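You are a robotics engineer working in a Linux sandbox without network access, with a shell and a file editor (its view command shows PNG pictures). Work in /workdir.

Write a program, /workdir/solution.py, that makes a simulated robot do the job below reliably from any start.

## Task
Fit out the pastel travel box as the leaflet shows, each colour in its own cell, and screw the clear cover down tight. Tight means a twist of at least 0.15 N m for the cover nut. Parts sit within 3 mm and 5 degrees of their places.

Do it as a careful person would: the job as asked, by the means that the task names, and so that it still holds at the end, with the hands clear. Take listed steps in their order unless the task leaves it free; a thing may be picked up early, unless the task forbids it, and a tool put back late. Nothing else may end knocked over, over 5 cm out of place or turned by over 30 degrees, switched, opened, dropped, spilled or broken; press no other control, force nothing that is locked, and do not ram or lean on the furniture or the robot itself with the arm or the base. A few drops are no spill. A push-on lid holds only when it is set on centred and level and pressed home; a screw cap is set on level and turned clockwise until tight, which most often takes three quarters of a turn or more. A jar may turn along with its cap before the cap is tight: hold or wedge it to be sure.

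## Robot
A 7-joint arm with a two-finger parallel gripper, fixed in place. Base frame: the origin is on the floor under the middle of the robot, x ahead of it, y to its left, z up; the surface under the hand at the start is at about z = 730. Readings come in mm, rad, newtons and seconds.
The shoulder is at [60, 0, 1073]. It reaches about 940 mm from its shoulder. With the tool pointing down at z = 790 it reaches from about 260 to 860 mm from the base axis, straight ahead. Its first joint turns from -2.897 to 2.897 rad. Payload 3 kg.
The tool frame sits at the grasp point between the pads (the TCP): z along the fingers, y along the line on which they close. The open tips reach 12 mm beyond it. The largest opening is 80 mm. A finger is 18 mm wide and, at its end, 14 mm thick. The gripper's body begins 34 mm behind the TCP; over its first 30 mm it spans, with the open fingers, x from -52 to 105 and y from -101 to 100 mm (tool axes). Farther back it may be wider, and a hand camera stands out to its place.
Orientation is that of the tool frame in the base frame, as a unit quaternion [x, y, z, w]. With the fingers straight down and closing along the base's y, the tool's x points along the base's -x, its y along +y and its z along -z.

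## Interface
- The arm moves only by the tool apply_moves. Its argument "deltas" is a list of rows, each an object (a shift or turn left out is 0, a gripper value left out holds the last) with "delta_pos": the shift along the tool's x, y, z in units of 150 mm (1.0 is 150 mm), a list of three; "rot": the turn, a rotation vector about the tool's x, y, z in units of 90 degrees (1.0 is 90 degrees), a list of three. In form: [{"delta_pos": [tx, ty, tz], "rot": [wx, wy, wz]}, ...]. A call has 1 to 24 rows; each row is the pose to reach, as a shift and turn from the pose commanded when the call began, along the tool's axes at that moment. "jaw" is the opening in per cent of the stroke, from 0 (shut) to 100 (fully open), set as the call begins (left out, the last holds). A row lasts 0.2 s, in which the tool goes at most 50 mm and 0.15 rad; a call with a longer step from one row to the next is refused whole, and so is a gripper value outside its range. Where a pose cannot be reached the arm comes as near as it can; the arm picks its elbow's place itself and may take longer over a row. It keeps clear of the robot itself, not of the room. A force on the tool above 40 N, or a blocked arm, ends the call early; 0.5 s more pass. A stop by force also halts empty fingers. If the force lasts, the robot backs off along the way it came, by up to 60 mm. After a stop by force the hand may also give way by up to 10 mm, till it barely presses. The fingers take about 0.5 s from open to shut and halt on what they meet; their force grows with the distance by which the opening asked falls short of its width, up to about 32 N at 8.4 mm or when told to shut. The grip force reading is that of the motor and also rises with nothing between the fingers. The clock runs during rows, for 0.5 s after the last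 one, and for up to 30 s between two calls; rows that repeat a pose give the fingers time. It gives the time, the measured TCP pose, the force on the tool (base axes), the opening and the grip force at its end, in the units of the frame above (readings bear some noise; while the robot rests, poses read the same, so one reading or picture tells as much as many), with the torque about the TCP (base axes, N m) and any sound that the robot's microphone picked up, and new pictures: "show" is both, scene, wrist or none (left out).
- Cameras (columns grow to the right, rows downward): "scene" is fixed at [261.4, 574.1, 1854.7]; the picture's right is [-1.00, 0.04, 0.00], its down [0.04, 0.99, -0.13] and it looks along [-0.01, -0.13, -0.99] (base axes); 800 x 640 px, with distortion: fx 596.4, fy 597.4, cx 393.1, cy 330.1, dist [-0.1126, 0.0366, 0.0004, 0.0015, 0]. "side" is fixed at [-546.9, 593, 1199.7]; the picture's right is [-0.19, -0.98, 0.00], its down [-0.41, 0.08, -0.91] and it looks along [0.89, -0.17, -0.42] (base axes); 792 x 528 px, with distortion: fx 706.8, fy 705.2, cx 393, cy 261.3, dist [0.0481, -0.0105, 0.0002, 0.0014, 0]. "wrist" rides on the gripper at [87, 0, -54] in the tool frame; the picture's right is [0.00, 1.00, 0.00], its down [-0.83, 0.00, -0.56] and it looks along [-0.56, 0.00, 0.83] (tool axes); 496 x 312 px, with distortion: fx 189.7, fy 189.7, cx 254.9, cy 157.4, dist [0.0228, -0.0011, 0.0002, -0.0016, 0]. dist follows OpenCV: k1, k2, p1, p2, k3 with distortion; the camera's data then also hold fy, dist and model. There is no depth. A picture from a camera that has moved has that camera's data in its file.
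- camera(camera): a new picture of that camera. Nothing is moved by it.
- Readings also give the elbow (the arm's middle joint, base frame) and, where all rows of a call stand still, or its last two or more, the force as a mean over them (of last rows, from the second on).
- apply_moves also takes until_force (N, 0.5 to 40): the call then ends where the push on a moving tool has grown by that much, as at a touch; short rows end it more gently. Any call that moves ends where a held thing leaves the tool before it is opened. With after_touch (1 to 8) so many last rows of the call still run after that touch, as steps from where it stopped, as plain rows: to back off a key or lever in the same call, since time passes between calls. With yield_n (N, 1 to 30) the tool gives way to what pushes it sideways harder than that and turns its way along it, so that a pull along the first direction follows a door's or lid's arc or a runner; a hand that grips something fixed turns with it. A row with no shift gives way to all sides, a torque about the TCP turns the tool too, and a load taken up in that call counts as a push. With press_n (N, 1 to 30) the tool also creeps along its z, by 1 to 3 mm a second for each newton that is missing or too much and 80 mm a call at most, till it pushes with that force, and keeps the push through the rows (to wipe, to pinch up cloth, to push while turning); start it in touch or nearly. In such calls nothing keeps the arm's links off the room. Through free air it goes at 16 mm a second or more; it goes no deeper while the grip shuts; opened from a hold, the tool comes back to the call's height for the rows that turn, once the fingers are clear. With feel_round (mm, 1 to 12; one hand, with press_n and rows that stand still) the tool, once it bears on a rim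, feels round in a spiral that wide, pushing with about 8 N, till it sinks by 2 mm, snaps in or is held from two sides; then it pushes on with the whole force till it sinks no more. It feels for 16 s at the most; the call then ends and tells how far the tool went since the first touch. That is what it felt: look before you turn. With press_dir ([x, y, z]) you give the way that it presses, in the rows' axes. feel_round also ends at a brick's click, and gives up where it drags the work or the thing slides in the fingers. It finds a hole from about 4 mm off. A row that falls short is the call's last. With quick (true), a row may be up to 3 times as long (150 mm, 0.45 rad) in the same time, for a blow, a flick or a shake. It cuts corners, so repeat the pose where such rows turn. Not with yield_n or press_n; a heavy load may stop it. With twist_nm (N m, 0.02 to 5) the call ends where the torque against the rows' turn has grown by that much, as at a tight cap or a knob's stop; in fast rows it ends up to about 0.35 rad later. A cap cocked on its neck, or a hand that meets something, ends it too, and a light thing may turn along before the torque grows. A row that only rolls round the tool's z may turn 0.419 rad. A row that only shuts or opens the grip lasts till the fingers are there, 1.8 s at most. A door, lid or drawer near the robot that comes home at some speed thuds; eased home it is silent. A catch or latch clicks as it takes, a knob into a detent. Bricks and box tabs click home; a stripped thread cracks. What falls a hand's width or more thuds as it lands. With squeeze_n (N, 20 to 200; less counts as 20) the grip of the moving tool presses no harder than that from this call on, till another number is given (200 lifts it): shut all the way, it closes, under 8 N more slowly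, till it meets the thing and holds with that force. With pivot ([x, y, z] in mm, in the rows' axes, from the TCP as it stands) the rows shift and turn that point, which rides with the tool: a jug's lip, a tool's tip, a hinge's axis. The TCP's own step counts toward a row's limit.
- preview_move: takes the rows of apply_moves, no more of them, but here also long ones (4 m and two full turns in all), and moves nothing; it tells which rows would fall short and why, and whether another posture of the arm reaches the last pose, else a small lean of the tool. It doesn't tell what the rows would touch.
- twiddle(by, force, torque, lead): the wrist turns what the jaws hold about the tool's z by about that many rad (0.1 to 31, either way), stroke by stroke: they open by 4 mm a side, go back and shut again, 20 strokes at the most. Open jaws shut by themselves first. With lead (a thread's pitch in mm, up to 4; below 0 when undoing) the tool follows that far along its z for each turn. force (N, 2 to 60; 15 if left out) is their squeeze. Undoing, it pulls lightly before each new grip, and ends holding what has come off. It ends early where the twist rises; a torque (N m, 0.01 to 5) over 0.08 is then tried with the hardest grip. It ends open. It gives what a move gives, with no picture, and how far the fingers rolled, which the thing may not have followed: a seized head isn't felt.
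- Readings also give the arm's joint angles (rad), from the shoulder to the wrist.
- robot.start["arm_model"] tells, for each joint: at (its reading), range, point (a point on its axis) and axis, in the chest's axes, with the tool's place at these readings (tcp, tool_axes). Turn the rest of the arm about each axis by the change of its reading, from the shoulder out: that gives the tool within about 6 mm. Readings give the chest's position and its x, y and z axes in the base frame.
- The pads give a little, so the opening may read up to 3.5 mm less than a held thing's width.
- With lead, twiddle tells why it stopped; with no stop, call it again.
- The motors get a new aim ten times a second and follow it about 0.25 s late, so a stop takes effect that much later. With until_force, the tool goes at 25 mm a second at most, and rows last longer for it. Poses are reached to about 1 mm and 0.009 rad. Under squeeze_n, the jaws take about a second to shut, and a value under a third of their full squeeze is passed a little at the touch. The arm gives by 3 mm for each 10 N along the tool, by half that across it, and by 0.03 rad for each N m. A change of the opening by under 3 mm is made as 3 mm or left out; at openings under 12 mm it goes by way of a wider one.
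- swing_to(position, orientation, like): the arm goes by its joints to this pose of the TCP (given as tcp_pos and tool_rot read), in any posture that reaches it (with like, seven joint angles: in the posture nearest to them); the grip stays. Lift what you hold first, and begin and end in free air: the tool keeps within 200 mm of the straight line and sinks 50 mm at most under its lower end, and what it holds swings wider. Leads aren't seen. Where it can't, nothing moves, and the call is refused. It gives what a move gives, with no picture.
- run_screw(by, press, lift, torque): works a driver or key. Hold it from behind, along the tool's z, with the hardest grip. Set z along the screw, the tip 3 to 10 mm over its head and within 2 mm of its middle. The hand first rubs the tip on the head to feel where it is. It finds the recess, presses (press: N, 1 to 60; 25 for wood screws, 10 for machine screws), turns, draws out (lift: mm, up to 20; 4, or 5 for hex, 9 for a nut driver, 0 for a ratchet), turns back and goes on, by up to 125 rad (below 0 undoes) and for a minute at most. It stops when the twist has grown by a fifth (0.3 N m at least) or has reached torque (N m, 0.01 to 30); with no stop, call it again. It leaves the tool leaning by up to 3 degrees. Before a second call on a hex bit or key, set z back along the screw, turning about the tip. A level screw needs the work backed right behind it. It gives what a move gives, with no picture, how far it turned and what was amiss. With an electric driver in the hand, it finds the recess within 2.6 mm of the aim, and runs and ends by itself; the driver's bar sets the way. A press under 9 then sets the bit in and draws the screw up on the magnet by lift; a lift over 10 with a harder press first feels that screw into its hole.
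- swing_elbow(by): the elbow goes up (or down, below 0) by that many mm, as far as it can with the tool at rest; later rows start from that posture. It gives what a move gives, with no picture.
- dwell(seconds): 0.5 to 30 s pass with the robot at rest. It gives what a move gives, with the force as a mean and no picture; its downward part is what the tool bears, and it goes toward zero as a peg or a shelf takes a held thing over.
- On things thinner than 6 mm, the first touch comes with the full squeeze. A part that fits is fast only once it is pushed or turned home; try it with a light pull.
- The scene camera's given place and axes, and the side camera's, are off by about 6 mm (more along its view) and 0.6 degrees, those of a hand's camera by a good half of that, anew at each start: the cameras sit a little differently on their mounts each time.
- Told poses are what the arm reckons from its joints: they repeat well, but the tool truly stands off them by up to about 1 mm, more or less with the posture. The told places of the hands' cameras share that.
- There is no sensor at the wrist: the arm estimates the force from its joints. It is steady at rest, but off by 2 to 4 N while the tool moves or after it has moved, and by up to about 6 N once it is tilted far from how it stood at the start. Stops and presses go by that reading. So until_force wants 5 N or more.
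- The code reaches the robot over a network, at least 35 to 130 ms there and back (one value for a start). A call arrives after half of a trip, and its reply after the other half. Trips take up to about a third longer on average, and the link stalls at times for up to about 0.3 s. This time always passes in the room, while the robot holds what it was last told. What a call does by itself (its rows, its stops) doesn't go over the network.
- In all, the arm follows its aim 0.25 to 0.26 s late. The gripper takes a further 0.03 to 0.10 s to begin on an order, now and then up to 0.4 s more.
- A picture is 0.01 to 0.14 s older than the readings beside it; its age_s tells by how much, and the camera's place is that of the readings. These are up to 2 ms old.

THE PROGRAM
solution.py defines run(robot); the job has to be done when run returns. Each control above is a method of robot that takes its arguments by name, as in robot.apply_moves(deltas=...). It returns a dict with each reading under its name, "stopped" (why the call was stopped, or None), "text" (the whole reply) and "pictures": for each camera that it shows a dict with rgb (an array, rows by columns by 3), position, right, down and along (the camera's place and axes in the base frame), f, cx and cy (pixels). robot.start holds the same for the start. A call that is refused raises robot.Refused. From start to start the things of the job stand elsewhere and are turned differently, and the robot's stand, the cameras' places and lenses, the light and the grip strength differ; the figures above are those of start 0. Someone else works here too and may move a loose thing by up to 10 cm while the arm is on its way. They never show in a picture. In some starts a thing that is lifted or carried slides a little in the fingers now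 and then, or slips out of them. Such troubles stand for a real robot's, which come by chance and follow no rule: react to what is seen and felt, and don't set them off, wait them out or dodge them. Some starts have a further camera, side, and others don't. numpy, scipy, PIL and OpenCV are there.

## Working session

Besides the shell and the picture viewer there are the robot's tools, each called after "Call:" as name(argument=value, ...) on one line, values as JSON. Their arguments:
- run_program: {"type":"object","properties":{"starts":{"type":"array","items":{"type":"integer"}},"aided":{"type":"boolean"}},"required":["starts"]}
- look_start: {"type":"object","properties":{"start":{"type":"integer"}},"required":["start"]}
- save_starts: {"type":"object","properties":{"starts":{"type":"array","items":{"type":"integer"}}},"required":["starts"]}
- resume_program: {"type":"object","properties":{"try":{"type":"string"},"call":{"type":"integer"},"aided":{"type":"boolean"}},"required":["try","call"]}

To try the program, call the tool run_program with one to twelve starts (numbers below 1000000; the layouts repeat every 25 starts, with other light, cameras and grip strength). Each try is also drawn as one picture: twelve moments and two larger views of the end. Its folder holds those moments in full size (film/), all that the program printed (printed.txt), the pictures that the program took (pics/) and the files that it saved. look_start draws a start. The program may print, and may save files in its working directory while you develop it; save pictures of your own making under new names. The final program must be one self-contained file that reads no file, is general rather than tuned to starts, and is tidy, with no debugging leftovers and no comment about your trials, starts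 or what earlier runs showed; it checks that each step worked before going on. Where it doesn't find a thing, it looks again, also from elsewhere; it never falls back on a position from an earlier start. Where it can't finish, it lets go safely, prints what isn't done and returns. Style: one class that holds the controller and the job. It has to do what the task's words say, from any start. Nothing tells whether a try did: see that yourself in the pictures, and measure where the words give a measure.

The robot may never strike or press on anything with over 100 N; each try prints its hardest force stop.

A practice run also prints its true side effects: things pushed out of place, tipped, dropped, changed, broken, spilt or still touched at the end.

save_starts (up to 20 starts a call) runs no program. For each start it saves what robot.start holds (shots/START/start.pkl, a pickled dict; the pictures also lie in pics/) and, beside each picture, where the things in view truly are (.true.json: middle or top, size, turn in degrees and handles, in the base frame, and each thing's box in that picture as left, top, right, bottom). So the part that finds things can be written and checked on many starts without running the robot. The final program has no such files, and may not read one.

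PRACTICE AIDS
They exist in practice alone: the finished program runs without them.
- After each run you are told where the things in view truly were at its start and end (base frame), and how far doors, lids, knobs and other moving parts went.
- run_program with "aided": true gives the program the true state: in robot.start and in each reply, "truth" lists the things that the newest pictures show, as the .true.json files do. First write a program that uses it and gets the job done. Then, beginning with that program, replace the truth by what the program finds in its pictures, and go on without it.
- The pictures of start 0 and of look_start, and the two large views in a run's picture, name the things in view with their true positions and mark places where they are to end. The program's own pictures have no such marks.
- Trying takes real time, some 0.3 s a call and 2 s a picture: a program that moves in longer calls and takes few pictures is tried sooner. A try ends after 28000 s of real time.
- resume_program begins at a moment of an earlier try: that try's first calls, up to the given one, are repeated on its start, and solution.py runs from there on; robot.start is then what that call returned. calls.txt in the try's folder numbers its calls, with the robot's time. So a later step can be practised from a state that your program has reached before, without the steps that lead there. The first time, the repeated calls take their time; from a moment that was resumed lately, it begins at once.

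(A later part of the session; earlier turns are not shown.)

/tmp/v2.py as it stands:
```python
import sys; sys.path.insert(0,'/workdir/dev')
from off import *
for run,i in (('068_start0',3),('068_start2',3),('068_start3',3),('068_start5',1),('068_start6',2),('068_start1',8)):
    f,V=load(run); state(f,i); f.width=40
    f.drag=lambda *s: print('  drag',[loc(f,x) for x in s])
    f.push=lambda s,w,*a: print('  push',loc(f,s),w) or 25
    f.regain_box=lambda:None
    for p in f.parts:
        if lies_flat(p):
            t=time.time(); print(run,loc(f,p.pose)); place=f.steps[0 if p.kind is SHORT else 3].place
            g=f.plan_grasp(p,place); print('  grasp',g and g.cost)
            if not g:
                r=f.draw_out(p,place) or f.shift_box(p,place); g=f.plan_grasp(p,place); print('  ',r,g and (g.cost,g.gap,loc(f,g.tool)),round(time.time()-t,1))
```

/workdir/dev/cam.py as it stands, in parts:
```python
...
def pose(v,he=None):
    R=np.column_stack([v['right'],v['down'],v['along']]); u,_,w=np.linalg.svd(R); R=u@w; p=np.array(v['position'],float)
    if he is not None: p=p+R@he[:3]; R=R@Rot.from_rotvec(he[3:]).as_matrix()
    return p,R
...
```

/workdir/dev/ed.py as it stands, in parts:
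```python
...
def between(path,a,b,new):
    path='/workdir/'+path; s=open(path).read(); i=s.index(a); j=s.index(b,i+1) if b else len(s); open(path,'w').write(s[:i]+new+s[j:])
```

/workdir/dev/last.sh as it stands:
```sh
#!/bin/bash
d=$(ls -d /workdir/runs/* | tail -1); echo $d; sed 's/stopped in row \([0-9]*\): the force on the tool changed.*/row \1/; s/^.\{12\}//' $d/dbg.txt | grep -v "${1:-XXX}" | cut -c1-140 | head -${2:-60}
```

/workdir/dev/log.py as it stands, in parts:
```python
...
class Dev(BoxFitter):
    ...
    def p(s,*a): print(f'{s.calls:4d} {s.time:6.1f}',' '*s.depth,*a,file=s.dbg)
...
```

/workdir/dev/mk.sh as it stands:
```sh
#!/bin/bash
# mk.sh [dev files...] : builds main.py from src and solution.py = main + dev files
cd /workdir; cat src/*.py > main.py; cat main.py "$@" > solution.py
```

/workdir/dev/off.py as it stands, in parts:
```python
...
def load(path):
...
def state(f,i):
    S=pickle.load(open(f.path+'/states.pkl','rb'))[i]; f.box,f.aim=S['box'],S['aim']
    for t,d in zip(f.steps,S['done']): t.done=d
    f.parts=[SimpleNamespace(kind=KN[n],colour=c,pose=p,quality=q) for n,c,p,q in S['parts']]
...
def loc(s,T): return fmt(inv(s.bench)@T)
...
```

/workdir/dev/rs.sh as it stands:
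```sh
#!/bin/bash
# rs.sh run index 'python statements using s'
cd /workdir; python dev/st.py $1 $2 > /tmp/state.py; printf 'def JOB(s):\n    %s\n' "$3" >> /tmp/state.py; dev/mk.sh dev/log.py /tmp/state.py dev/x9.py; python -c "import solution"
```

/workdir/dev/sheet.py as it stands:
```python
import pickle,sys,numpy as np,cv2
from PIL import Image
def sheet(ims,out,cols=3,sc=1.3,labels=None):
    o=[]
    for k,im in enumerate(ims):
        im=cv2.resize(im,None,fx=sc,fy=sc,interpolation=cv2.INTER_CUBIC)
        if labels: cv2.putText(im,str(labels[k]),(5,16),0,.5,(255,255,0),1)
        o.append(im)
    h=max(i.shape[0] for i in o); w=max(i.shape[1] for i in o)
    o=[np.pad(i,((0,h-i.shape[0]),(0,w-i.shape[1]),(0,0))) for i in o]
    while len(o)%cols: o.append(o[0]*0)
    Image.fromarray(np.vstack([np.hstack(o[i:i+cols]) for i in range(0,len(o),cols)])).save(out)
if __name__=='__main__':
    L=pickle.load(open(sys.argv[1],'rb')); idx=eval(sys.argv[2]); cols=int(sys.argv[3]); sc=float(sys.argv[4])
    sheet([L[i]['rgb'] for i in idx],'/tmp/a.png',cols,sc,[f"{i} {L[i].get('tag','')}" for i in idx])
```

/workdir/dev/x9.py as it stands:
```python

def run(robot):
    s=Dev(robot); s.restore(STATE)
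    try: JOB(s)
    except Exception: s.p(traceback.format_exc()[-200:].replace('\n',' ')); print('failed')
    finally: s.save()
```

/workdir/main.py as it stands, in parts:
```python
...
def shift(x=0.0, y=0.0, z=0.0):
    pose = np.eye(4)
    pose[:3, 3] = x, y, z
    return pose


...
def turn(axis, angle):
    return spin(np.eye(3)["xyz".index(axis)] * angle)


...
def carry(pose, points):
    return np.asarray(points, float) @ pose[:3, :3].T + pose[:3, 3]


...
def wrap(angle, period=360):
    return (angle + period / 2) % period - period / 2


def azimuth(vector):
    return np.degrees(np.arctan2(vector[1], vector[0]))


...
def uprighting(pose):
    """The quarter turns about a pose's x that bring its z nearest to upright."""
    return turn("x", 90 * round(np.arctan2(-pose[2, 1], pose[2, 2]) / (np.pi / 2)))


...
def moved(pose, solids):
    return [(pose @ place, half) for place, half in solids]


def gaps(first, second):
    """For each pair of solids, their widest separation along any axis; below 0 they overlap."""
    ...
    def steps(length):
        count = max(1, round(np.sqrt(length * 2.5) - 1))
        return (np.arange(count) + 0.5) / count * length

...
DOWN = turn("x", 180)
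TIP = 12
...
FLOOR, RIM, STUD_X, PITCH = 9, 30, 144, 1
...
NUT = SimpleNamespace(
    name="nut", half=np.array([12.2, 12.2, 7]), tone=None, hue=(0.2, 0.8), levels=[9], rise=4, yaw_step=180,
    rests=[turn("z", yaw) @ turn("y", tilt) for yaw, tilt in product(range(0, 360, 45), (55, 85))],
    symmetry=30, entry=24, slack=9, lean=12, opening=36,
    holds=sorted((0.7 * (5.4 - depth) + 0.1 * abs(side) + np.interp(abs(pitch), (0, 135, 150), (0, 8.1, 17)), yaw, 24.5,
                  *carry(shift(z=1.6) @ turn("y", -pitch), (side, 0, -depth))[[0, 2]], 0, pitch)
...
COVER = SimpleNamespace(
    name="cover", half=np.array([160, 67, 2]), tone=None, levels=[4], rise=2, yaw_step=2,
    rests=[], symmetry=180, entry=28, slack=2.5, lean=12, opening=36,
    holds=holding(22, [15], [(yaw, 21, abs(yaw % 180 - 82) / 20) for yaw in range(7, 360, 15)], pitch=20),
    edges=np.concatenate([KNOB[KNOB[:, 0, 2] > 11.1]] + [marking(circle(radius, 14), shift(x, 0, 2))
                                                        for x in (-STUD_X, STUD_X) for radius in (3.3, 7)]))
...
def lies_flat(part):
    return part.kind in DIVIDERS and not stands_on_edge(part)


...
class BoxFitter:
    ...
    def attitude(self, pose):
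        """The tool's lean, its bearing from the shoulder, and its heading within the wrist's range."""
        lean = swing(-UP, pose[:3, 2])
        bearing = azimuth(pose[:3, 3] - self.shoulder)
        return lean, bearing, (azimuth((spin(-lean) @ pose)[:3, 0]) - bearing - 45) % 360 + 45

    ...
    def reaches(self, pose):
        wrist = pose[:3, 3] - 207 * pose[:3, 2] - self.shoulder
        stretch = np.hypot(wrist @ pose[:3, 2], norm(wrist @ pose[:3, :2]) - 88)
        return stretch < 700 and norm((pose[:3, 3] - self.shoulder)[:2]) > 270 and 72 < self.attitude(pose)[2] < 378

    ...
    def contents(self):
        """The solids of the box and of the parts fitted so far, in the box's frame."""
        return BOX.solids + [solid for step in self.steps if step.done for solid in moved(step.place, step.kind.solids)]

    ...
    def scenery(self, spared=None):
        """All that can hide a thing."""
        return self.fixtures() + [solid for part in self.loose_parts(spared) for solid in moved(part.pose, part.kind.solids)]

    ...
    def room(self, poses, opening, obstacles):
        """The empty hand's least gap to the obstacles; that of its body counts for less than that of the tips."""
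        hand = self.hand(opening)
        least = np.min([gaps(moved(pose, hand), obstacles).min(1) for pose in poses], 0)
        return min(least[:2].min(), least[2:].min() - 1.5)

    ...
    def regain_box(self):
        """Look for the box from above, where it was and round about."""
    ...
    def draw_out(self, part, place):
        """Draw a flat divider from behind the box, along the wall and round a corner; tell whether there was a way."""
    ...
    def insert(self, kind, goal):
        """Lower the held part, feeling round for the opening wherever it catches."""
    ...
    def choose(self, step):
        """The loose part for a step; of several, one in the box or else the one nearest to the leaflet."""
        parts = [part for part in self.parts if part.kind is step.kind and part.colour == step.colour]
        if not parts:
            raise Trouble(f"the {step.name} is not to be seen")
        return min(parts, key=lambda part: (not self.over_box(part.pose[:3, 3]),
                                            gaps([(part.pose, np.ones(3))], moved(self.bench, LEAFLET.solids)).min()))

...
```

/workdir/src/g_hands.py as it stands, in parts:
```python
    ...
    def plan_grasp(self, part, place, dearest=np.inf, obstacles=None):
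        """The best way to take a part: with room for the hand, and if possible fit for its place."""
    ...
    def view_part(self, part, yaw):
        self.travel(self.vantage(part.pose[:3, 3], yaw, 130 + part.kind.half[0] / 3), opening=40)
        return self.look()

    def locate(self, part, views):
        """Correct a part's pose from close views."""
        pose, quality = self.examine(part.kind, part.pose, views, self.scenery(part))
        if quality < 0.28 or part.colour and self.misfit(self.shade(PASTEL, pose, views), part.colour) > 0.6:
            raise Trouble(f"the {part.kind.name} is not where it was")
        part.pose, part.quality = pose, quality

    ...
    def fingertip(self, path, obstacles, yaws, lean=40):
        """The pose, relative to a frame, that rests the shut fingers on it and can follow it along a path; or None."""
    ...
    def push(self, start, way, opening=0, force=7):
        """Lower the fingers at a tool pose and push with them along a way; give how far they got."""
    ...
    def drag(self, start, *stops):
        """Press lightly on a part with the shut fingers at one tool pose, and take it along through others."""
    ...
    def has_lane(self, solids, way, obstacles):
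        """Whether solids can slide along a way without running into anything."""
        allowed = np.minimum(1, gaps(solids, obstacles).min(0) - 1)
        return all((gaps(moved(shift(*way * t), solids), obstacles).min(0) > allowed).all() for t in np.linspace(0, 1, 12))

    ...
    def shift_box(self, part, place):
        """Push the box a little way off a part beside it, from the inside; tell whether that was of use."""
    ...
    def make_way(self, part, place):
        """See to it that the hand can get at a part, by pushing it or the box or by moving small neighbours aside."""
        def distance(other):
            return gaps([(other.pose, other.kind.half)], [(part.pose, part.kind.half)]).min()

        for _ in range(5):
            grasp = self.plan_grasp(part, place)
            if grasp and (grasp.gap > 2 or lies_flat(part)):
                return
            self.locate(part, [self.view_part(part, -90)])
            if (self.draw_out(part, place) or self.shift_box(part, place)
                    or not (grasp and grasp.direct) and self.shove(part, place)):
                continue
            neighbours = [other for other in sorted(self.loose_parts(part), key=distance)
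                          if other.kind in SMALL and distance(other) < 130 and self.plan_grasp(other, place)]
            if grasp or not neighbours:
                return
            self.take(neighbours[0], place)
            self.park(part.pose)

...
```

```bash
cd /workdir; cat > /tmp/v3.py <<'E'
import sys; sys.path.insert(0,'/workdir/dev')
from off import *
for run,i,k in (('068_start5',1,1),('068_start2',3,1)):
    f,V=load(run); state(f,i); f.width=40; self=f
    part=[p for p in f.parts if lies_flat(p)][k]; place=f.steps[0].place
    for nm in ('fingertip','has_lane','plan_grasp'):
        def w(fn,nm):
            def g(*a):
                r=fn(*a); print(nm, r is not None and r is not False,end='; '); return r
            return g
        setattr(f,nm,w(getattr(f,nm),nm))
    f.drag=lambda *s:None
    print(f.draw_out(part,place)); print([(p.colour or p.kind.name,loc(f,p.pose)) for p in f.parts if p.kind in (COVER,NUT)])
E
python /tmp/v3.py
```

```text
fingertip False; fingertip False; fingertip False; fingertip False; False
[('cover', '[283.3 -0.0 2.7 | 89.8 p0.1 r-0.1]'), ('nut', '[416.4 -68.5 7.0 | -0.0 p0.0 r-0.0]'), ('nut', '[382.7 -171.5 7.0 | -0.0 p0.0 r-0.0]')]
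fingertip False; fingertip False; fingertip False; fingertip False; False
[('cover', '[282.9 -0.3 2.7 | 89.9 p0.1 r-0.1]'), ('nut', '[190.2 93.0 7.0 | 0.0 p0.0 r-0.0]'), ('nut', '[182.0 -154.7 6.8 | 0.0 p0.0 r0.0]')]
```

Call:
resume_program(try="068_start0", call=233, aided=true)

```text
start 0: the program ran to its end; ended at 689 s after 130 calls; force stops 0; side effects: none; picture: runs/069_start0/film.png
truly, at the start (base frame, mm): pastel travel box middle [429.0, 387.0, 764.0], turned -45.0 degrees; short divider middle [203.0, 771.0, 745.0], turned 126.0 degrees; short divider middle [448.0, 571.0, 747.0], turned -45.0 degrees; short divider middle [593.0, 404.0, 747.0], turned -45.0 degrees; long divider middle [327.0, 284.0, 747.0], turned -45.0 degrees; long divider middle [352.0, 310.0, 747.0], turned -45.0 degrees; jumbo pastel middle [215.0, 587.0, 748.0], turned -46.0 degrees; jumbo pastel middle [98.0, 517.0, 748.0], turned 58.0 degrees; jumbo pastel middle [150.0, 436.0, 748.0], turned 30.0 degrees; jumbo pastel middle [122.0, 667.0, 748.0], turned -89.0 degrees; jumbo pastel middle [51.0, 560.0, 748.0], turned 67.0 degrees; jumbo pastel middle [375.0, 713.0, 748.0], turned -93.0 degrees; jumbo pastel middle [175.0, 634.0, 748.0], turned 51.0 degrees; jumbo pastel middle [315.0, 571.0, 748.0], turned -49.0 degrees; jumbo pastel middle [186.0, 525.0, 748.0], turned -101.0 degrees; jumbo pastel middle [273.0, 696.0, 748.0], turned -106.0 degrees
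truly, at the end (base frame, mm): pastel travel box middle [429.0, 387.0, 764.0], turned -45.0 degrees; short divider middle [437.0, 394.0, 755.0], turned 45.0 degrees; short divider middle [391.0, 440.0, 755.0], turned -135.0 degrees; short divider middle [521.0, 240.0, 741.0], turned -135.0 degrees; long divider middle [327.0, 284.0, 747.0], turned -45.0 degrees; long divider middle [352.0, 310.0, 747.0], turned -45.0 degrees; jumbo pastel middle [215.0, 587.0, 748.0], turned -46.0 degrees; jumbo pastel middle [98.0, 517.0, 748.0], turned 58.0 degrees; jumbo pastel middle [150.0, 436.0, 748.0], turned 30.0 degrees; jumbo pastel middle [122.0, 667.0, 748.0], turned -89.0 degrees; jumbo pastel middle [51.0, 560.0, 748.0], turned 67.0 degrees; jumbo pastel middle [375.0, 713.0, 748.0], turned -93.0 degrees; jumbo pastel middle [175.0, 634.0, 748.0], turned 51.0 degrees; jumbo pastel middle [315.0, 571.0, 748.0], turned -49.0 degrees; jumbo pastel middle [186.0, 525.0, 748.0], turned -101.0 degrees; jumbo pastel middle [273.0, 696.0, 748.0], turned -106.0 degrees
```

```bash
cd /workdir; dev/last.sh 'box \[\|grip ' 60
```

```text
/workdir/runs/069_start0
 == 1 short divider real 0
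   no grasp [92.7 82.2 3.2 | 7.6 p-0.0 r89.2] 2.6
   locate [0]  [92.4 82.4 2.3 | 7.7 p-0.0 r90.0 v] 0.56
   drag [91.5 89.2 17.7 | 97.7 p10.0 r0.0 v] -> [153.0 84.5 18.4 | 79.7 p10.0 r0.0 v]
   STOP [91.5 90.1 18.5 | 98.0 p10.0 r0.1 v] F [ 0.8 -1.3  1.4] w 0.0 row 8
   locate [1]  [150.9 79.2 2.3 | -0.1 p0.0 r90.0] 0.58
   locate [1, 2]  [150.8 79.6 2.5 | 0.4 p-0.1 r90.0] 0.65
   take [195.0 79.1 15.6 | -0.1 p-20.0 r0.0 v] gap 1.3 cost 9.7 direct False t 1.7 w 14.8 [-37.4 -0.0 27.6 | -0.0 p-20.0 r-90.0]
   set down [419.3 -121.0 2.0 | -90.0 p0.0 r90.0]
   push [452.8 -121.0 5.3 | 0.0 p0.0 r0.0 v] [-33.  -0.   0.]
   STOP [433.9 -118.8 5.5 | 0.0 p0.1 r-0.0 v] F [ 1.1  0.3 -1.1] w 0.0 row 8
   pushed 19.3
   locate [4]  [422.2 -120.8 -1.0 | 89.7 p-2.2 r-0.1] 0.76
   locate [4, 5]  [421.6 -120.3 4.5 | 89.6 p-6.4 r1.9] 0.55
   locate [4, 5, 6]  [422.0 -122.0 -0.8 | 90.0 p0.5 r0.6] 0.56
   locate [4, 5, 6, 7]  [422.1 -121.9 -0.7 | 89.8 p0.1 r0.0] 0.49
   take [425.8 -122.1 13.8 | -90.0 p-0.5 r9.6 v] gap 3.1 cost 2.3 direct True t 1.8 w 2.7 [0.0 -0.0 14.7 | 180.0 p0.0 r0.0 v]
   STOP [123.1 -34.3 95.5 | -90.1 p0.1 r2.7 v] F [ 1.1  0.9 -2.1] w 0.0 stopped in row 9: the held thing left the tool; the commanded pose i
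   TROUBLE the way was cut short (stopped in row 9: the held thing left the tool; the commanded pose is now the measured one)
 == recover
 regain 8 [-0.0 0.3 0.0 | -0.0 p0.0 r0.0]
 survey 19 to pic 32
     long divider 0.53 [-0.6 -155.7 8.5 | -0.2 p-0.1 r-0.2]
     long divider 0.52 [-0.5 -119.9 8.1 | -0.1 p-0.1 r-0.1]
     short divider 0.47 [168.0 -49.3 2.0 | 89.6 p-0.2 r-89.2]
     short divider 0.56 [-432.1 102.2 6.1 | 170.8 p-7.3 r-1.7]
     cover 0.62 [282.8 -0.6 2.1 | 89.8 p0.3 r-0.0]
     brown 0.65 [-452.2 -111.8 0.7 | 78.5 p-0.0 r0.0]
     blue 0.66 [-355.1 -15.7 9.7 | 96.4 p0.0 r0.0]
     green 0.65 [-390.7 -155.3 9.4 | 111.6 p-0.0 r0.1]
     orange 0.61 [-326.8 -152.6 9.4 | 102.4 p-0.0 r0.0]
     purple 0.6 [-211.5 39.7 9.5 | -4.5 p-0.0 r0.0]
     red 0.59 [-233.1 -173.8 9.0 | 74.7 p-0.0 r0.1]
     pink 0.6 [-415.1 -29.3 9.7 | 136.3 p0.0 r0.0]
     yellow 0.56 [-292.8 -20.6 9.4 | 0.3 p0.0 r0.0]
     black 0.54 [-278.2 35.5 8.8 | 168.9 p0.0 r0.0]
     teal 0.54 [-269.1 183.7 9.2 | 131.1 p0.0 r-0.0]
     white 0.48 [-270.2 -84.9 9.3 | 123.4 p-0.0 r0.0]
     grey 0.5 [-328.9 97.2 8.9 | 118.9 p0.0 r-0.0]
     nut 0.63 [409.4 -18.7 7.0 | 0.0 p0.0 r-0.0]
     nut 0.59 [416.3 49.2 7.1 | 0.0 p0.0 r-0.0]
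 == 1 short divider real 187
   locate [33]  [-433.4 107.8 4.7 | 171.7 p-6.6 r-31.2] 0.59
   locate [33, 34]  [-431.8 102.0 6.5 | 171.4 p-6.9 r-3.4] 0.56
   locate [33, 34, 35]  [-431.8 101.6 6.7 | 170.6 p-7.2 r-2.4] 0.53
   take [-423.5 99.1 18.5 | -8.6 p6.9 r-6.4 v] gap 4.7 cost 0.5 direct True t 0.0 w 3.4 [-9.9 0.0 11.4 | 180.0 p0.0 r0.0 v]
   goal [0.5 -9.7 28.4 | -89.8 p0.2 r-0.1 v] off [-0.3 -0.4 -24.8 | 0.0 p0.2 r0.2]
   STOP [1.1 -9.5 27.5 | -89.8 p-0.0 r-0.3 v] F [-0.1 -1.1 -0.2] w 3.4 row 8
   STOP [0.4 42.1 37.3 | -89.8 p-0.0 r-0.3 v] F [ 0.8 -0.5  1.3] w 0.0 row 8
   proud 0.3
   STOP [0.2 -40.9 36.8 | -89.8 p-0.0 r-0.3 v] F [-1.1 -0.2  0.8] w 0.0 row 8
   proud -0.2
   inspect 38 [-1.2 -0.6 0.0 | -0.0 p0.0 r0.0] 0.67 
```

```bash
cd /workdir; cat > /tmp/e.py <<'E'
import sys; sys.path.insert(0,'dev'); from ed import *
between('src/g_hands.py','    def draw_out(','    def shift_box(','''    def draw_out(self, part, place):
        """Draw a flat divider from behind the box along its wall, till one end sticks out; tell whether there was a way."""
        kind, obstacles, seen = part.kind, self.obstacles(part), inv(self.box) @ part.pose
        (x, y, z), yaw = seen[:3, 3], azimuth(seen[:3, 0])
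        if not (lies_flat(part) and y > 70 and abs(x) < 200):
            return False
        top = self.box @ shift(x, y, z + 2) @ turn("z", wrap(yaw, 180)) @ shift(y=4)
        lying = shift(0, -4, -2) @ turn("z", yaw - wrap(yaw, 180)) @ inv(uprighting(seen))
        for out, side in product((210, 240, 275), (1, -1) if x > 0 else (-1, 1)):
            first, last = (self.box @ shift(along, 80, 5) for along in (x, side * (out - kind.half[0])))
            target, touch = last @ lying, self.fingertip([top, first, last], obstacles, (90, 270))
            if (touch is not None and self.has_lane(moved(first @ lying, kind.solids), (last - first)[:3, 3], obstacles)
                    and self.plan_grasp(SimpleNamespace(kind=kind, pose=target), place, 10, obstacles)):
                self.drag(top @ touch, first @ touch, last @ touch)
                part.pose = target
                return True
        return False

''')
E
python /tmp/e.py; dev/mk.sh; python /tmp/v2.py
```

```text
068_start0 [92.4 82.2 3.2 | 7.6 p-0.0 r89.2]
  grasp None
  drag ['[91.9 86.2 17.2 | -82.4 p0.0 r0.0]', '[92.4 78.9 17.0 | -90.2 p0.0 r0.0]', '[150.8 78.7 17.0 | -90.2 p0.0 r0.0]']
   True (np.float64(6.985036044394385), np.float64(2.0), '[180.8 74.6 14.0 | -0.2 p0.0 r0.0]') 8.1
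068_start2 [93.9 83.7 2.8 | 5.2 p-0.5 r89.1]
  grasp None
   False None 6.9
068_start2 [-158.7 91.3 3.4 | 169.1 p0.6 r-87.3]
  grasp None
  drag ['[-157.9 95.3 17.4 | -100.9 p0.0 r0.0]', '[-158.7 79.7 17.0 | -90.1 p0.0 r0.0]', '[-151.0 79.7 17.0 | -90.1 p0.0 r0.0]']
   True (np.float64(7.133480522356175), np.float64(1.879976480902422), '[-181.0 75.8 14.0 | -0.1 p0.0 r0.0]') 7.6
068_start3 [-43.8 83.6 3.3 | 171.0 p-0.3 r-89.7]
  grasp None
  drag ['[-43.2 87.5 17.3 | -99.0 p0.0 r0.0]', '[-43.8 79.8 17.0 | -90.1 p0.0 r0.0]', '[-216.2 80.2 17.0 | -90.1 p0.0 r0.0]']
   True (np.float64(7.345783543717173), np.float64(2.0), '[-266.2 76.3 14.0 | -0.1 p0.0 r0.0]') 5.1
068_start5 [-431.3 133.0 0.6 | 64.8 p4.3 r-86.3]
  grasp 8.048102557545985
068_start5 [40.6 93.1 6.8 | 15.3 p0.6 r81.8]
  grasp None
  push [-0.4 -41.8 26.0 | -90.2 p0.0 r0.0] [-25.   -0.4  -0. ]
   True (np.float64(7.357429031332161), np.float64(1.9738838365744265), '[48.5 93.4 19.1 | 13.9 p10.5 r-8.3]') 8.5
068_start6 [-48.0 83.6 3.4 | 6.6 p-0.4 r86.0]
  grasp None
   False None 6.1
068_start1 [0.1 -99.6 3.2 | 0.1 p-0.1 r87.8]
  grasp None
   False None 7.0
```

```bash
cd /workdir; sed 's/stopped in row \([0-9]*\): the force on the tool changed.*/row \1/; s/^.\{12\}//' runs/068_start7/dbg.txt | grep -v '^     [a-z]* *[a-z]* 0\.[0-9]* \[' | cut -c1-150 | awk '/FAULT/{n++} n>=2' | head -70
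```

```text
   FAULT drop [-0.1 -0.2 96.0 | -90.0 p0.3 r-0.1]
   TROUBLE dropped
 == recover
 box [64] [0.3 0.1 0.0 | -0.0 p0.0 r0.0] 0.69 0.7 
 box [64] [0.3 0.1 0.0 | -0.0 p0.0 r0.0] 0.69 0.7 
 regain 64 [0.3 0.1 0.0 | -0.0 p0.0 r0.0]
 survey 19 to pic 88
 == 1 short divider real 860
   locate [89]  [0.0 -0.0 18.8 | 90.2 p0.5 r-0.4] 0.53
   locate [89, 90]  [-0.0 -2.3 18.8 | 90.2 p-1.4 r-0.4] 0.57
   locate [89, 90, 91]  [-0.1 -2.6 19.0 | 90.2 p-1.3 r-0.4] 0.54
   take [-0.1 -2.0 29.8 | -89.8 p1.4 r-0.4 v] gap 8.4 cost 0.0 direct True t 0.0 w 3.0 [-0.2 0.0 11.1 | 180.0 p0.0 r0.0 v]
   box [92] [-0.1 0.2 0.0 | 0.0 p0.0 r0.0] 0.69 0.71 
   grip 92 [0.1 -0.5 11.5 | 179.8 p-0.0 r0.0 v] 0.34 0.43 0.8
   box [93] [-0.2 0.1 0.0 | 0.1 p0.0 r0.0] 0.64 0.67 
   grip 93 [0.1 -0.5 11.6 | 179.8 p-0.1 r0.0 v] 0.39 0.48 0.1
   goal [-0.5 0.1 28.6 | -90.2 p0.1 r0.0 v] off [-0.2 -0.0 -24.9 | -0.1 p-0.0 r-0.0]
   STOP [-1.1 -0.1 45.0 | -90.0 p-0.3 r0.0 v] F [ 2.  -1.9  1.5] w 3.0 row 5
   STOP [-0.7 0.2 41.8 | -90.0 p-0.0 r0.1 v] F [ 0.2 -1.5  1.3] w 3.0 row 2
   STOP [-0.5 -0.3 40.4 | -90.1 p-0.2 r-0.1 v] F [ 0.9 -2.1  3.1] w 3.0 row 3
   STOP [0.2 0.1 39.9 | -90.1 p0.3 r0.1 v] F [-0.8  0.1  2.2] w 3.0 row 2
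   STOP [-0.2 0.7 37.3 | -90.2 p0.3 r-0.1 v] F [-1.1 -0.5  0.9] w 3.0 row 3
   STOP [-0.4 0.6 33.1 | -89.9 p0.5 r-0.0 v] F [1.1 0.1 0.8] w 3.0 row 3
   TROUBLE the short divider does not go in
 == recover
 box [94] [0.1 3.2 0.0 | 0.6 p0.0 r0.0] 0.69 0.7 
 box [94] [0.1 3.2 0.0 | 0.6 p0.0 r0.0] 0.69 0.7 
 regain 94 [0.1 3.2 0.0 | 0.6 p0.0 r0.0]
 set down [-260.0 30.0 8.0 | -179.7 p0.0 r0.0]
 STOP [-260.2 30.3 23.3 | -1.0 p0.3 r-0.1 v] F [ 0.3 -1.4  1.9] w 3.0 row 4
 box [95] [0.3 -0.1 0.0 | 0.0 p0.0 r0.0] 0.67 0.69 
 box [95] [0.3 -0.1 0.0 | 0.0 p0.0 r0.0] 0.68 0.69 
 regain 95 [0.3 -0.1 0.0 | 0.0 p0.0 r0.0]
 survey 19 to pic 119
 == 1 short divider real 1243
   no grasp [103.7 118.5 7.9 | 0.0 p-0.0 r0.1] 49.5
   locate [120]  [103.7 118.7 8.0 | 0.1 p-0.0 r0.0] 0.56
   no grasp [103.7 118.7 8.0 | 0.1 p-0.0 r0.0] 51.1
   take [-0.3 -2.0 29.8 | -89.8 p1.4 r-0.4 v] gap 8.4 cost 0.0 direct True t 51.1 w 40.1 
   TROUBLE the hand cannot get at the short divider
 == recover
 box [121] [0.0 0.1 0.0 | 0.0 p0.0 r0.0] 0.67 0.68 
 box [121] [0.0 0.1 0.0 | 0.0 p0.0 r0.0] 0.68 0.68 
 regain 121 [0.0 0.1 0.0 | 0.0 p0.0 r0.0]
 survey 19 to pic 145
 == 1 short divider real 1561
   locate [146]  [103.6 118.5 8.1 | 0.2 p0.0 r0.0] 0.55
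   no grasp [103.6 118.5 8.1 | 0.2 p0.0 r0.0] 47.6
   take [103.8 111.8 24.1 | 0.1 p-0.1 r-15.1 v] gap 0.3 cost 7.5 direct True t 47.6 w 40.1 
   TROUBLE the hand cannot get at the short divider
 y", line 1015, in plan     raise Trouble(f"the hand cannot get at the {part.kind.name}") <run_path>.Trouble: the hand cannot get at the short divider
```

```bash
cd /workdir; cat > /tmp/v3.py <<'E'
import sys; sys.path.insert(0,'/workdir/dev')
from off import *
f,V=load('068_start7'); state(f,4); f.width=40; self=f
print(loc(f,f.box))
for p in f.parts: print(p.colour or p.kind.name, loc(f,p.pose))
part=f.choose(f.steps[1]); place=f.steps[1].place
box, solids = self.box, moved(self.box, self.contents())
side = -np.sign(carry(inv(box), part.pose[:3, 3])[1])
way = box[:3, 1] * side * 20
start = box @ shift(0, 41 * side, FLOOR + 5) @ turn("z", -90) @ DOWN @ shift(z=-TIP)
others = [solid for solid in self.obstacles(part) if not any(np.allclose(solid[0], own) for own, _ in solids)]
print(norm((box - self.bench)[:3, 3] + way),self.reaches(start),self.room([start], 60, solids),self.has_lane(solids, way, others),gaps(moved(part.pose, part.kind.solids), solids).min())
g=self.plan_grasp(part, place, 100, others + moved(shift(*way), solids)); print(g and (g.cost,g.gap,loc(f,g.tool)))
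E
python /tmp/v3.py; grep -h "take \[[-0-9.]* 1[01][0-9]\.[0-9] 2" runs/049_*/dbg.txt | cut -c14-120 | head -30
```

```text
[0.1 3.0 0.0 | 0.8 p0.0 r0.0]
long divider [-0.2 -155.3 8.9 | -0.1 p-0.1 r-0.2]
long divider [57.9 -107.0 9.0 | 2.1 p-0.0 r-0.2]
short divider [103.8 118.3 7.9 | 0.0 p-0.0 r0.1]
short divider [-262.4 29.5 8.1 | -0.1 p-0.0 r0.0]
cover [274.9 92.1 2.8 | 88.7 p-0.0 r-0.1]
yellow [-442.8 6.4 3.7 | 171.6 p-6.7 r-3.6]
purple [-375.1 41.5 9.3 | 33.0 p0.0 r0.0]
red [-323.0 -105.2 9.3 | 2.6 p-0.0 r-0.1]
blue [-224.6 -32.7 9.5 | 13.0 p-0.0 r0.0]
green [-386.2 -145.0 9.5 | 42.9 p-0.0 r-0.0]
brown [-211.3 -140.2 9.6 | -2.7 p0.0 r-0.1]
orange [-292.1 -180.9 10.5 | 12.2 p3.0 r-5.9]
pink [-508.0 -131.2 0.8 | 98.3 p-0.0 r0.1]
black [-143.2 -182.9 9.9 | 3.0 p0.0 r-0.1]
teal [-426.9 121.2 6.9 | 142.2 p-12.2 r-10.5]
white [-301.2 -45.9 9.5 | 98.7 p0.0 r-0.0]
grey [-348.9 133.3 9.2 | 52.7 p0.0 r0.0]
nut [407.0 44.1 7.1 | -0.0 p0.0 r-0.0]
nut [101.8 -188.1 7.4 | -0.0 p0.0 r0.0]
16.955491214671454 True 5.0 False 44.00175995373719
(np.float64(3.9524142462856906), np.float64(4.369029233483264), '[93.8 110.6 23.7 | 0.0 p-0.0 r-18.1]')
  take [93.3 111.2 22.0 | -0.3 p-0.0 r-18.0] gap 3.4 cost 3.2 direct True t 10.2 w 3.0 [10.0 -0.0 14.7 | 0.
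  take [-190.0 111.4 21.9 | 0.0 p-0.0 r-18.0] gap 3.4 cost 3.1 direct True t 40.4 w 2.7 [-10.2 -0.0 14.7 | 
  take [94.0 111.2 21.9 | -0.1 p-0.0 r-18.0] gap 3.1 cost 3.2 direct True t 45.5 w 2.9 [10.3 -0.0 14.6 | 0.
  take [-112.8 112.0 23.8 | -81.2 p-0.0 r-0.0] gap 5.8 cost 0.0 direct True t 0.0 w 18.0 [0.2 -0.0 14.3 | 1
  take [93.9 111.5 21.9 | -0.0 p-0.0 r-18.0] gap 3.4 cost 3.2 direct True t 48.3 w 2.8 [10.2 -0.0 14.9 | 0.
  take [-38.4 111.4 21.9 | -0.1 p-0.0 r-18.0] gap 3.1 cost 3.1 direct True t 44.4 w 2.8 [-9.9 -0.0 15.1 | 0
  take [-199.0 110.1 21.9 | -0.3 p-0.0 r-18.0] gap 3.4 cost 2.9 direct True t 26.6 w 2.7 [0.3 -0.0 15.8 | 0
  take [-37.0 110.0 21.9 | -0.4 p-0.0 r-18.0] gap 3.1 cost 3.1 direct True t 28.9 w 2.7 [-9.6 -0.0 15.2 | 0
  take [94.9 110.3 21.8 | -0.4 p0.0 r-18.0] gap 3.3 cost 3.2 direct True t 7.8 w 3.0 [10.5 -0.0 15.4 | 0.0 
  take [94.1 111.2 21.9 | -0.2 p-0.0 r-18.0] gap 3.4 cost 3.2 direct True t 40.6 w 3.0 [9.9 -0.0 14.9 | 0.0
  take [-27.7 111.0 21.9 | -0.2 p-0.0 r-18.0] gap 3.1 cost 3.3 direct True t 46.8 w 3.4 [-20.4 -0.0 15.0 | 
  take [-48.4 111.3 21.9 | 0.2 p-0.0 r-18.0] gap 3.3 cost 2.9 direct True t 39.0 w 3.1 [-0.2 -0.0 14.8 | 0.
  take [93.7 110.8 21.9 | 0.2 p-0.0 r-18.0] gap 2.9 cost 3.3 direct True t 39.6 w 2.8 [10.2 -0.0 15.2 | 0.0
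  take [-189.9 111.2 21.9 | 0.1 p-0.0 r-18.0] gap 3.4 cost 3.1 direct True t 38.4 w 3.0 [-10.0 -0.0 15.1 | 
  take [94.0 111.0 21.9 | 0.0 p-0.0 r-18.0] gap 2.9 cost 3.3 direct True t 47.1 w 3.0 [9.9 -0.0 14.8 | 0.0 
  take [-48.1 111.1 21.8 | 0.2 p0.0 r-18.0] gap 3.1 cost 2.9 direct True t 44.7 w 3.2 [-0.2 -0.0 15.0 | 0.0
  take [94.4 111.0 21.9 | 0.2 p-0.0 r-18.0] gap 2.3 cost 4.2 direct True t 71.1 w 3.0 [10.0 -0.0 14.9 | 0.0
  take [-37.7 111.1 22.0 | 0.1 p-0.0 r-18.0] gap 3.1 cost 3.1 direct True t 53.7 w 2.7 [-10.2 -0.0 15.2 | 0
  take [93.9 111.1 21.8 | 0.0 p0.0 r-18.0] gap 2.6 cost 3.7 direct True t 39.1 w 2.7 [10.2 -0.0 14.9 | 0.0 
  take [-48.2 111.0 21.9 | -0.2 p-0.0 r-18.0] gap 3.2 cost 2.9 direct True t 37.5 w 2.9 [-0.5 -0.0 15.1 | 0
  take [-199.8 111.3 22.0 | 0.0 p-0.0 r-18.0] gap 3.5 cost 2.9 direct True t 37.1 w 3.0 [-0.1 -0.0 14.6 | 0
  take [-38.1 111.3 21.9 | 0.0 p-0.0 r-18.0] gap 3.2 cost 3.1 direct True t 42.4 w 3.0 [-9.6 -0.0 14.7 | 0.
  take [94.2 110.9 22.0 | 0.0 p-0.0 r-18.0] gap 3.1 cost 3.1 direct True t 22.9 w 3.0 [10.3 -0.0 15.1 | 0.0
  take [-359.3 105.9 23.9 | 7.5 p-0.0 r-0.0] gap 11.4 cost 0.1 direct True t 0.0 w 18.3 [-0.1 -0.0 14.3 | 0
  take [-200.1 111.6 21.9 | 0.2 p-0.0 r-18.0] gap 3.4 cost 2.9 direct True t 40.3 w 2.9 [0.3 -0.0 15.2 | 0.
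  take [-38.4 111.3 21.9 | 0.2 p-0.0 r-18.0] gap 3.1 cost 3.1 direct True t 45.2 w 3.2 [-9.5 -0.0 14.5 | 0.
  take [93.6 111.2 21.9 | 0.2 p-0.0 r-18.0] gap 3.3 cost 3.1 direct True t 31.0 w 3.2 [10.3 -0.0 14.4 | 0.0
  take [-346.0 108.6 22.5 | -122.9 p-2.9 r-1.3] gap 9.4 cost 0.1 direct True t 0.0 w 18.2 [0.4 -0.0 14.8 | 
```

```bash
cd /workdir; cat > /tmp/e.py <<'E'
import sys; sys.path.insert(0,'dev'); from ed import *
between('src/g_hands.py','    def shift_box(','    def make_way(','''    def shift_box(self, part, place):
        """Push the box a little way off a part beside it, from the inside; tell whether that was of use."""
        box, solids = self.box, moved(self.box, self.contents())
        side = -np.sign(carry(inv(box), part.pose[:3, 3])[1])
        start, ahead = box @ shift(0, 41 * side, FLOOR + 5) @ turn("z", -90) @ DOWN @ shift(z=-TIP), box[:3, 1] * side
        others = [solid for solid in self.obstacles(part) if not any(np.allclose(solid[0], own) for own, _ in solids)]
        if not (self.reaches(start) and self.room([start], 60, solids) > 2
                and gaps(moved(part.pose, part.kind.solids), solids).min() < 50):
            return False
        for way in (12 * ahead, 22 * ahead):
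            if norm((box - self.bench)[:3, 3] + way) < 32 and self.has_lane(solids, way, others):
                grasp = self.plan_grasp(part, place, 10, others + moved(shift(*way), solids))
                if grasp and (grasp.direct and grasp.gap > 2 or lies_flat(part)):
                    self.box = shift(*ahead * (self.push(start, way + 5 * ahead, 60, 15) - 5)) @ box
                    self.regain_box()
                    return True
        return False

''')
E
python /tmp/e.py; dev/mk.sh; cat > /tmp/v3.py <<'E'
import sys; sys.path.insert(0,'/workdir/dev')
from off import *
for run,i,k in (('068_start5',1,1),('068_start6',2,0),('068_start3',3,0)):
    f,V=load(run); state(f,i); f.width=40; self=f
    part=[p for p in f.parts if lies_flat(p)][k]; place=f.steps[0].place
    def ft(path,obs,yaws):
        for pitch,yaw in product((0,10,-10),yaws):
            pose = turn("z", yaw) @ DOWN @ turn("y", pitch) @ shift(9 * np.sign(pitch), 0, -TIP)
            print(pitch,yaw,[(f.reaches(p@pose),round(f.attitude(p@pose)[2]),round(f.room([p@pose],0,obs),1)) for p in path])
        raise StopIteration
    f.fingertip=ft
    try: f.draw_out(part,place)
    except StopIteration: pass
E
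python /tmp/v3.py | sed 's/np.True_/T/g;s/np.False_/F/g;s/np.float64//g'
```

```text
0 90 [(T, 374, (-18.0)), (T, 359, (-4.3)), (T, 369, (-4.0))]
0 270 [(T, 194, (2.8)), (T, 179, (2.5)), (T, 189, (2.5))]
10 90 [(T, 374, (-6.9)), (T, 359, (5.0)), (T, 369, (5.0))]
10 270 [(T, 194, (6.8)), (T, 179, (-4.7)), (T, 189, (-4.7))]
-10 90 [(T, 374, (-25.6)), (T, 359, (-11.9)), (T, 369, (-11.6))]
-10 270 [(T, 194, (3.9)), (T, 179, (5.0)), (T, 189, (-8.2))]
0 90 [(T, 361, (-12.3)), (T, 354, (-5.2)), (T, 345, (-5.3))]
0 270 [(T, 181, (5.4)), (T, 174, (2.5)), (T, 165, (2.5))]
10 90 [(T, 361, (-1.2)), (T, 355, (5.0)), (T, 346, (5.0))]
10 270 [(T, 181, (1.2)), (T, 174, (-4.7)), (T, 165, (-4.7))]
-10 90 [(T, 361, (-19.9)), (T, 354, (-12.8)), (T, 345, (-12.8))]
-10 270 [(T, 181, (5.4)), (T, 175, (5.0)), (T, 166, (-8.2))]
0 90 [(T, 346, (-12.4)), (T, 355, (-5.0)), (T, 345, (-5.2))]
0 270 [(T, 166, (5.3)), (T, 175, (2.5)), (T, 165, (-1.7))]
10 90 [(T, 346, (-1.3)), (T, 355, (5.0)), (T, 345, (-5.6))]
10 270 [(T, 166, (1.0)), (T, 175, (-4.7)), (T, 165, (-4.7))]
-10 90 [(T, 346, (-20.0)), (T, 355, (-12.6)), (T, 345, (-12.8))]
-10 270 [(T, 166, (5.3)), (T, 175, (5.0)), (T, 165, (-8.2))]
```

```bash
cd /workdir; cat > /tmp/v3.py <<'E'
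import sys; sys.path.insert(0,'/workdir/dev')
from off import *
for run,i,k in (('068_start5',1,1),('068_start6',2,0),('068_start0',3,0)):
    f,V=load(run); state(f,i); f.width=40; self=f
    part=[p for p in f.parts if lies_flat(p)][k]; place=f.steps[0].place
    pg=f.plan_grasp; hl=f.has_lane
    def g(p,pl,d,o):
        r=pg(p,pl,100,o); print(' grasp',loc(f,p.pose),r and (round(r.cost,1),round(r.gap,1),loc(f,r.tool))); return None
    def h(*a):
        r=hl(*a); print(' lane',r); return r
    f.plan_grasp=g; f.has_lane=h
    f.draw_out(part,place)
E
python /tmp/v3.py | sed 's/np.True_/T/g;s/np.False_/F/g;s/np.float64//g'
```

```text
 lane False
 lane False
 lane False
 lane False
 lane False
 lane False
 lane False
 lane False
 lane True
 grasp [150.8 74.7 3.0 | -0.2 p0.0 r90.0] ((7.0), (2.0), '[180.8 74.6 14.0 | -0.2 p0.0 r0.0]')
 lane False
 lane False
 lane False
 lane False
```

```bash
cd /workdir; sed -i 's/shift(along, 80, 5)/shift(along, 80.2, 5)/' src/g_hands.py; dev/mk.sh; python /tmp/v2.py; dev/rs.sh 068_start5 1 's.aim=s.tool.copy(); [s.persist(s.install,t) for t in s.steps[:3]]'
```

```text
068_start0 [92.4 82.2 3.2 | 7.6 p-0.0 r89.2]
  grasp None
  drag ['[91.9 86.2 17.2 | -82.4 p0.0 r0.0]', '[92.4 79.1 17.0 | -90.2 p0.0 r0.0]', '[150.8 78.9 17.0 | -90.2 p0.0 r0.0]']
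   True (np.float64(6.985031417323549), np.float64(2.0), '[180.8 74.8 14.0 | -0.2 p0.0 r0.0]') 6.3
068_start2 [93.9 83.7 2.8 | 5.2 p-0.5 r89.1]
  grasp None
   False None 8.4
068_start2 [-158.7 91.3 3.4 | 169.1 p0.6 r-87.3]
  grasp None
  drag ['[-157.9 95.3 17.4 | -100.9 p0.0 r0.0]', '[-158.7 79.9 17.0 | -90.1 p0.0 r0.0]', '[-151.0 79.9 17.0 | -90.1 p0.0 r0.0]']
   True (np.float64(7.39329294389289), np.float64(1.7067715234511462), '[-181.0 76.0 14.0 | -0.1 p0.0 r0.0]') 7.5
068_start3 [-43.8 83.6 3.3 | 171.0 p-0.3 r-89.7]
  grasp None
  drag ['[-43.2 87.5 17.3 | -99.0 p0.0 r0.0]', '[-43.8 80.0 17.0 | -90.1 p0.0 r0.0]', '[150.8 79.6 17.0 | -90.1 p0.0 r0.0]']
   True (np.float64(6.98512483308464), np.float64(2.0), '[180.8 75.5 14.0 | -0.1 p0.0 r0.0]') 7.9
068_start5 [-431.3 133.0 0.6 | 64.8 p4.3 r-86.3]
  grasp 8.048102557545985
068_start5 [40.6 93.1 6.8 | 15.3 p0.6 r81.8]
  grasp None
  drag ['[39.5 96.9 20.8 | -74.7 p0.0 r0.0]', '[40.5 79.3 17.0 | -90.2 p0.0 r0.0]', '[151.0 78.9 17.0 | -90.2 p0.0 r0.0]']
   True (np.float64(6.981621193589611), np.float64(2.0), '[181.0 74.8 14.0 | -0.2 p0.0 r0.0]') 7.8
068_start6 [-48.0 83.6 3.4 | 6.6 p-0.4 r86.0]
  grasp None
  drag ['[-48.5 87.6 17.4 | -83.4 p0.0 r0.0]', '[-48.0 80.4 17.0 | -90.0 p0.0 r0.0]', '[-151.0 80.4 17.0 | -90.0 p0.0 r0.0]']
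   True (np.float64(7.906397565967081), np.float64(1.3642496837816225), '[-181.0 76.4 14.0 | -0.0 p0.0 r0.0]') 6.9
068_start1 [0.1 -99.6 3.2 | 0.1 p-0.1 r87.8]
  grasp None
  push [0.8 41.6 26.0 | -89.8 p0.0 r0.0] [12.  12.1  0. ]
   True (np.float64(6.765032542448092), np.float64(1.860922210548722), '[0.1 -99.3 14.2 | 0.1 p-0.1 r0.8]') 9.9call 131 done 0
```

Call:
resume_program(try="068_start5", call=131, aided=true)

```text
start 5: the program ran to its end; ended at 1013 s after 389 calls; force stops 0; side effects: none; picture: runs/070_start5/film.png
truly, at the start (base frame, mm): pastel travel box middle [590.0, 63.0, 764.0], turned -89.0 degrees; short divider middle [725.0, 497.0, 739.0], turned -24.0 degrees; short divider middle [711.0, 372.0, 747.0], turned -58.0 degrees; short divider middle [720.0, -39.0, 747.0], turned -89.0 degrees; long divider middle [445.0, 60.0, 747.0], turned -89.0 degrees; long divider middle [481.0, 61.0, 747.0], turned -89.0 degrees; jumbo pastel middle [575.0, 356.0, 748.0], turned -90.0 degrees; jumbo pastel middle [462.0, 594.0, 739.0], turned -115.0 degrees; jumbo pastel middle [575.0, 261.0, 748.0], turned -128.0 degrees; jumbo pastel middle [424.0, 423.0, 748.0], turned -69.0 degrees; jumbo pastel middle [502.0, 258.0, 748.0], turned 21.0 degrees; jumbo pastel middle [634.0, 357.0, 748.0], turned -92.0 degrees; jumbo pastel middle [476.0, 528.0, 739.0], turned -142.0 degrees; jumbo pastel middle [661.0, 268.0, 748.0], turned -155.0 degrees; jumbo pastel middle [524.0, 323.0, 748.0], turned 9.0 degrees; jumbo pastel middle [640.0, 408.0, 748.0], turned 172.0 degrees
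truly, at the end (base frame, mm): pastel travel box middle [590.0, 63.0, 764.0], turned -89.0 degrees; short divider middle [725.0, 497.0, 739.0], turned -24.0 degrees; short divider middle [711.0, 372.0, 747.0], turned -58.0 degrees; short divider middle [694.0, 24.0, 744.0], turned -73.0 degrees; long divider middle [445.0, 60.0, 747.0], turned -89.0 degrees; long divider middle [481.0, 61.0, 747.0], turned -89.0 degrees; jumbo pastel middle [574.0, 356.0, 748.0], turned -90.0 degrees; jumbo pastel middle [462.0, 594.0, 739.0], turned -115.0 degrees; jumbo pastel middle [575.0, 261.0, 748.0], turned -128.0 degrees; jumbo pastel middle [424.0, 423.0, 748.0], turned -69.0 degrees; jumbo pastel middle [502.0, 258.0, 748.0], turned 21.0 degrees; jumbo pastel middle [634.0, 357.0, 748.0], turned -92.0 degrees; jumbo pastel middle [476.0, 528.0, 739.0], turned -142.0 degrees; jumbo pastel middle [661.0, 268.0, 748.0], turned -155.0 degrees; jumbo pastel middle [524.0, 323.0, 748.0], turned 9.0 degrees; jumbo pastel middle [640.0, 408.0, 748.0], turned 172.0 degrees
failed
```

```bash
cd /workdir; dev/last.sh 'box \[\|grip \|^     [a-z]* *[a-z]* 0\.[0-9]* \[\|STOP.*row' 90
```

```text
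/workdir/runs/070_start5
 == 0 short divider real 0
   no grasp [40.4 92.9 6.8 | 15.4 p0.6 r81.8 v] 2.7
   locate [0]  [40.1 95.4 2.2 | 15.5 p0.0 r90.0] 0.52
   no grasp [40.1 95.4 2.2 | 15.5 p0.0 r90.0] 2.9
   TROUBLE the hand cannot get at the short divider
 == recover
 regain 1 [0.2 -0.1 0.0 | -0.0 p0.0 r0.0]
 survey 20 to pic 25
 == 0 short divider real 190
   no grasp [40.7 93.4 7.0 | 15.5 p0.0 r84.5 v] 2.4
   locate [26]  [40.1 95.5 2.2 | 15.4 p0.0 r90.0] 0.53
   no grasp [40.1 95.5 2.2 | 15.4 p0.0 r90.0] 2.1
   TROUBLE the hand cannot get at the short divider
 == recover
 regain 27 [-0.2 0.4 0.0 | 0.0 p0.0 r0.0]
 survey 20 to pic 51
 == 0 short divider real 390
   no grasp [40.7 93.2 7.0 | 15.6 p-0.9 r86.5 v] 3.0
   locate [52]  [40.3 95.6 2.1 | 15.9 p0.0 r90.0 v] 0.63
   no grasp [40.3 95.6 2.1 | 15.9 p0.0 r90.0 v] 1.5
   TROUBLE the hand cannot get at the short divider
 == recover
 regain 53 [0.2 0.1 0.0 | -0.0 p0.0 r0.0]
 survey 20 to pic 77
 == 0 short divider real 585
   no grasp [40.7 93.3 7.2 | 15.8 p-0.9 r85.4 v] 2.2
   locate [78]  [40.4 95.4 2.2 | 15.5 p0.0 r90.0] 0.51
   no grasp [40.4 95.4 2.2 | 15.5 p0.0 r90.0] 1.5
   TROUBLE the hand cannot get at the short divider
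 == recover
 regain 79 [-0.1 -0.3 0.0 | -0.0 p0.0 r0.0]
 survey 20 to pic 103
 == 0 short divider real 740
   no grasp [40.4 93.1 7.1 | 15.6 p-0.5 r83.9 v] 2.3
   locate [104]  [40.0 95.3 2.2 | 15.4 p0.0 r90.0] 0.51
   no grasp [40.0 95.3 2.2 | 15.4 p0.0 r90.0] 2.1
   TROUBLE the hand cannot get at the short divider
 == recover
 regain 105 [0.1 0.1 0.0 | 0.0 p0.0 r0.0]
 survey 20 to pic 129
 == 0 short divider real 866
   no grasp [40.9 93.3 6.3 | 15.4 p0.1 r80.9 v] 2.5
   locate [130]  [40.4 95.5 2.2 | 15.3 p0.0 r90.0] 0.52
   no grasp [40.4 95.5 2.2 | 15.3 p0.0 r90.0] 2.2
   TROUBLE the hand cannot get at the short divider
 == recover
 regain 131 [-0.0 -0.1 0.0 | -0.0 p0.0 r0.0]
 survey 20 to pic 155
 == 0 short divider real 997
   no grasp [40.5 93.2 7.0 | 15.5 p-0.6 r83.5 v] 2.3
   locate [156]  [40.0 95.5 2.2 | 15.4 p0.0 r90.0] 0.52
   no grasp [40.0 95.5 2.2 | 15.4 p0.0 r90.0] 1.4
   TROUBLE the hand cannot get at the short divider
 == recover
 regain 157 [0.1 0.3 0.0 | 0.0 p0.0 r0.0]
 survey 20 to pic 181
 == 0 short divider real 1125
   no grasp [40.7 93.3 6.9 | 15.1 p-0.5 r79.9 v] 2.7
   locate [182]  [40.1 95.7 2.2 | 15.4 p0.0 r90.0] 0.51
   no grasp [40.1 95.7 2.2 | 15.4 p0.0 r90.0] 2.0
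   TROUBLE the hand cannot get at the short divider
 023, in take     grasp = plan()   File "solution.py", line 1020, in plan     raise Trouble(f"the hand cannot get at the {part.kind.name}") 
```

```bash
cd /workdir; cat > /tmp/e.py <<'E'
import sys; sys.path.insert(0,'dev'); from ed import *
sub('src/g_hands.py','self.fingertip([top, first, last], obstacles, (90, 270))','self.fingertip([top, first, last], self.scenery(part), (90, 270))')
sub('src/g_hands.py','self.locate(part, [self.view_part(part, -90)])','self.locate(part, [self.view_part(part, yaw) for yaw in (-90, -30)])')
E
python /tmp/e.py; dev/rs.sh 068_start5 1 'globals().update(ATTEMPTS=3); s.aim=s.tool.copy(); [s.persist(s.install,t) for t in s.steps[:3]]'
```

```text
call 131 done 0
```

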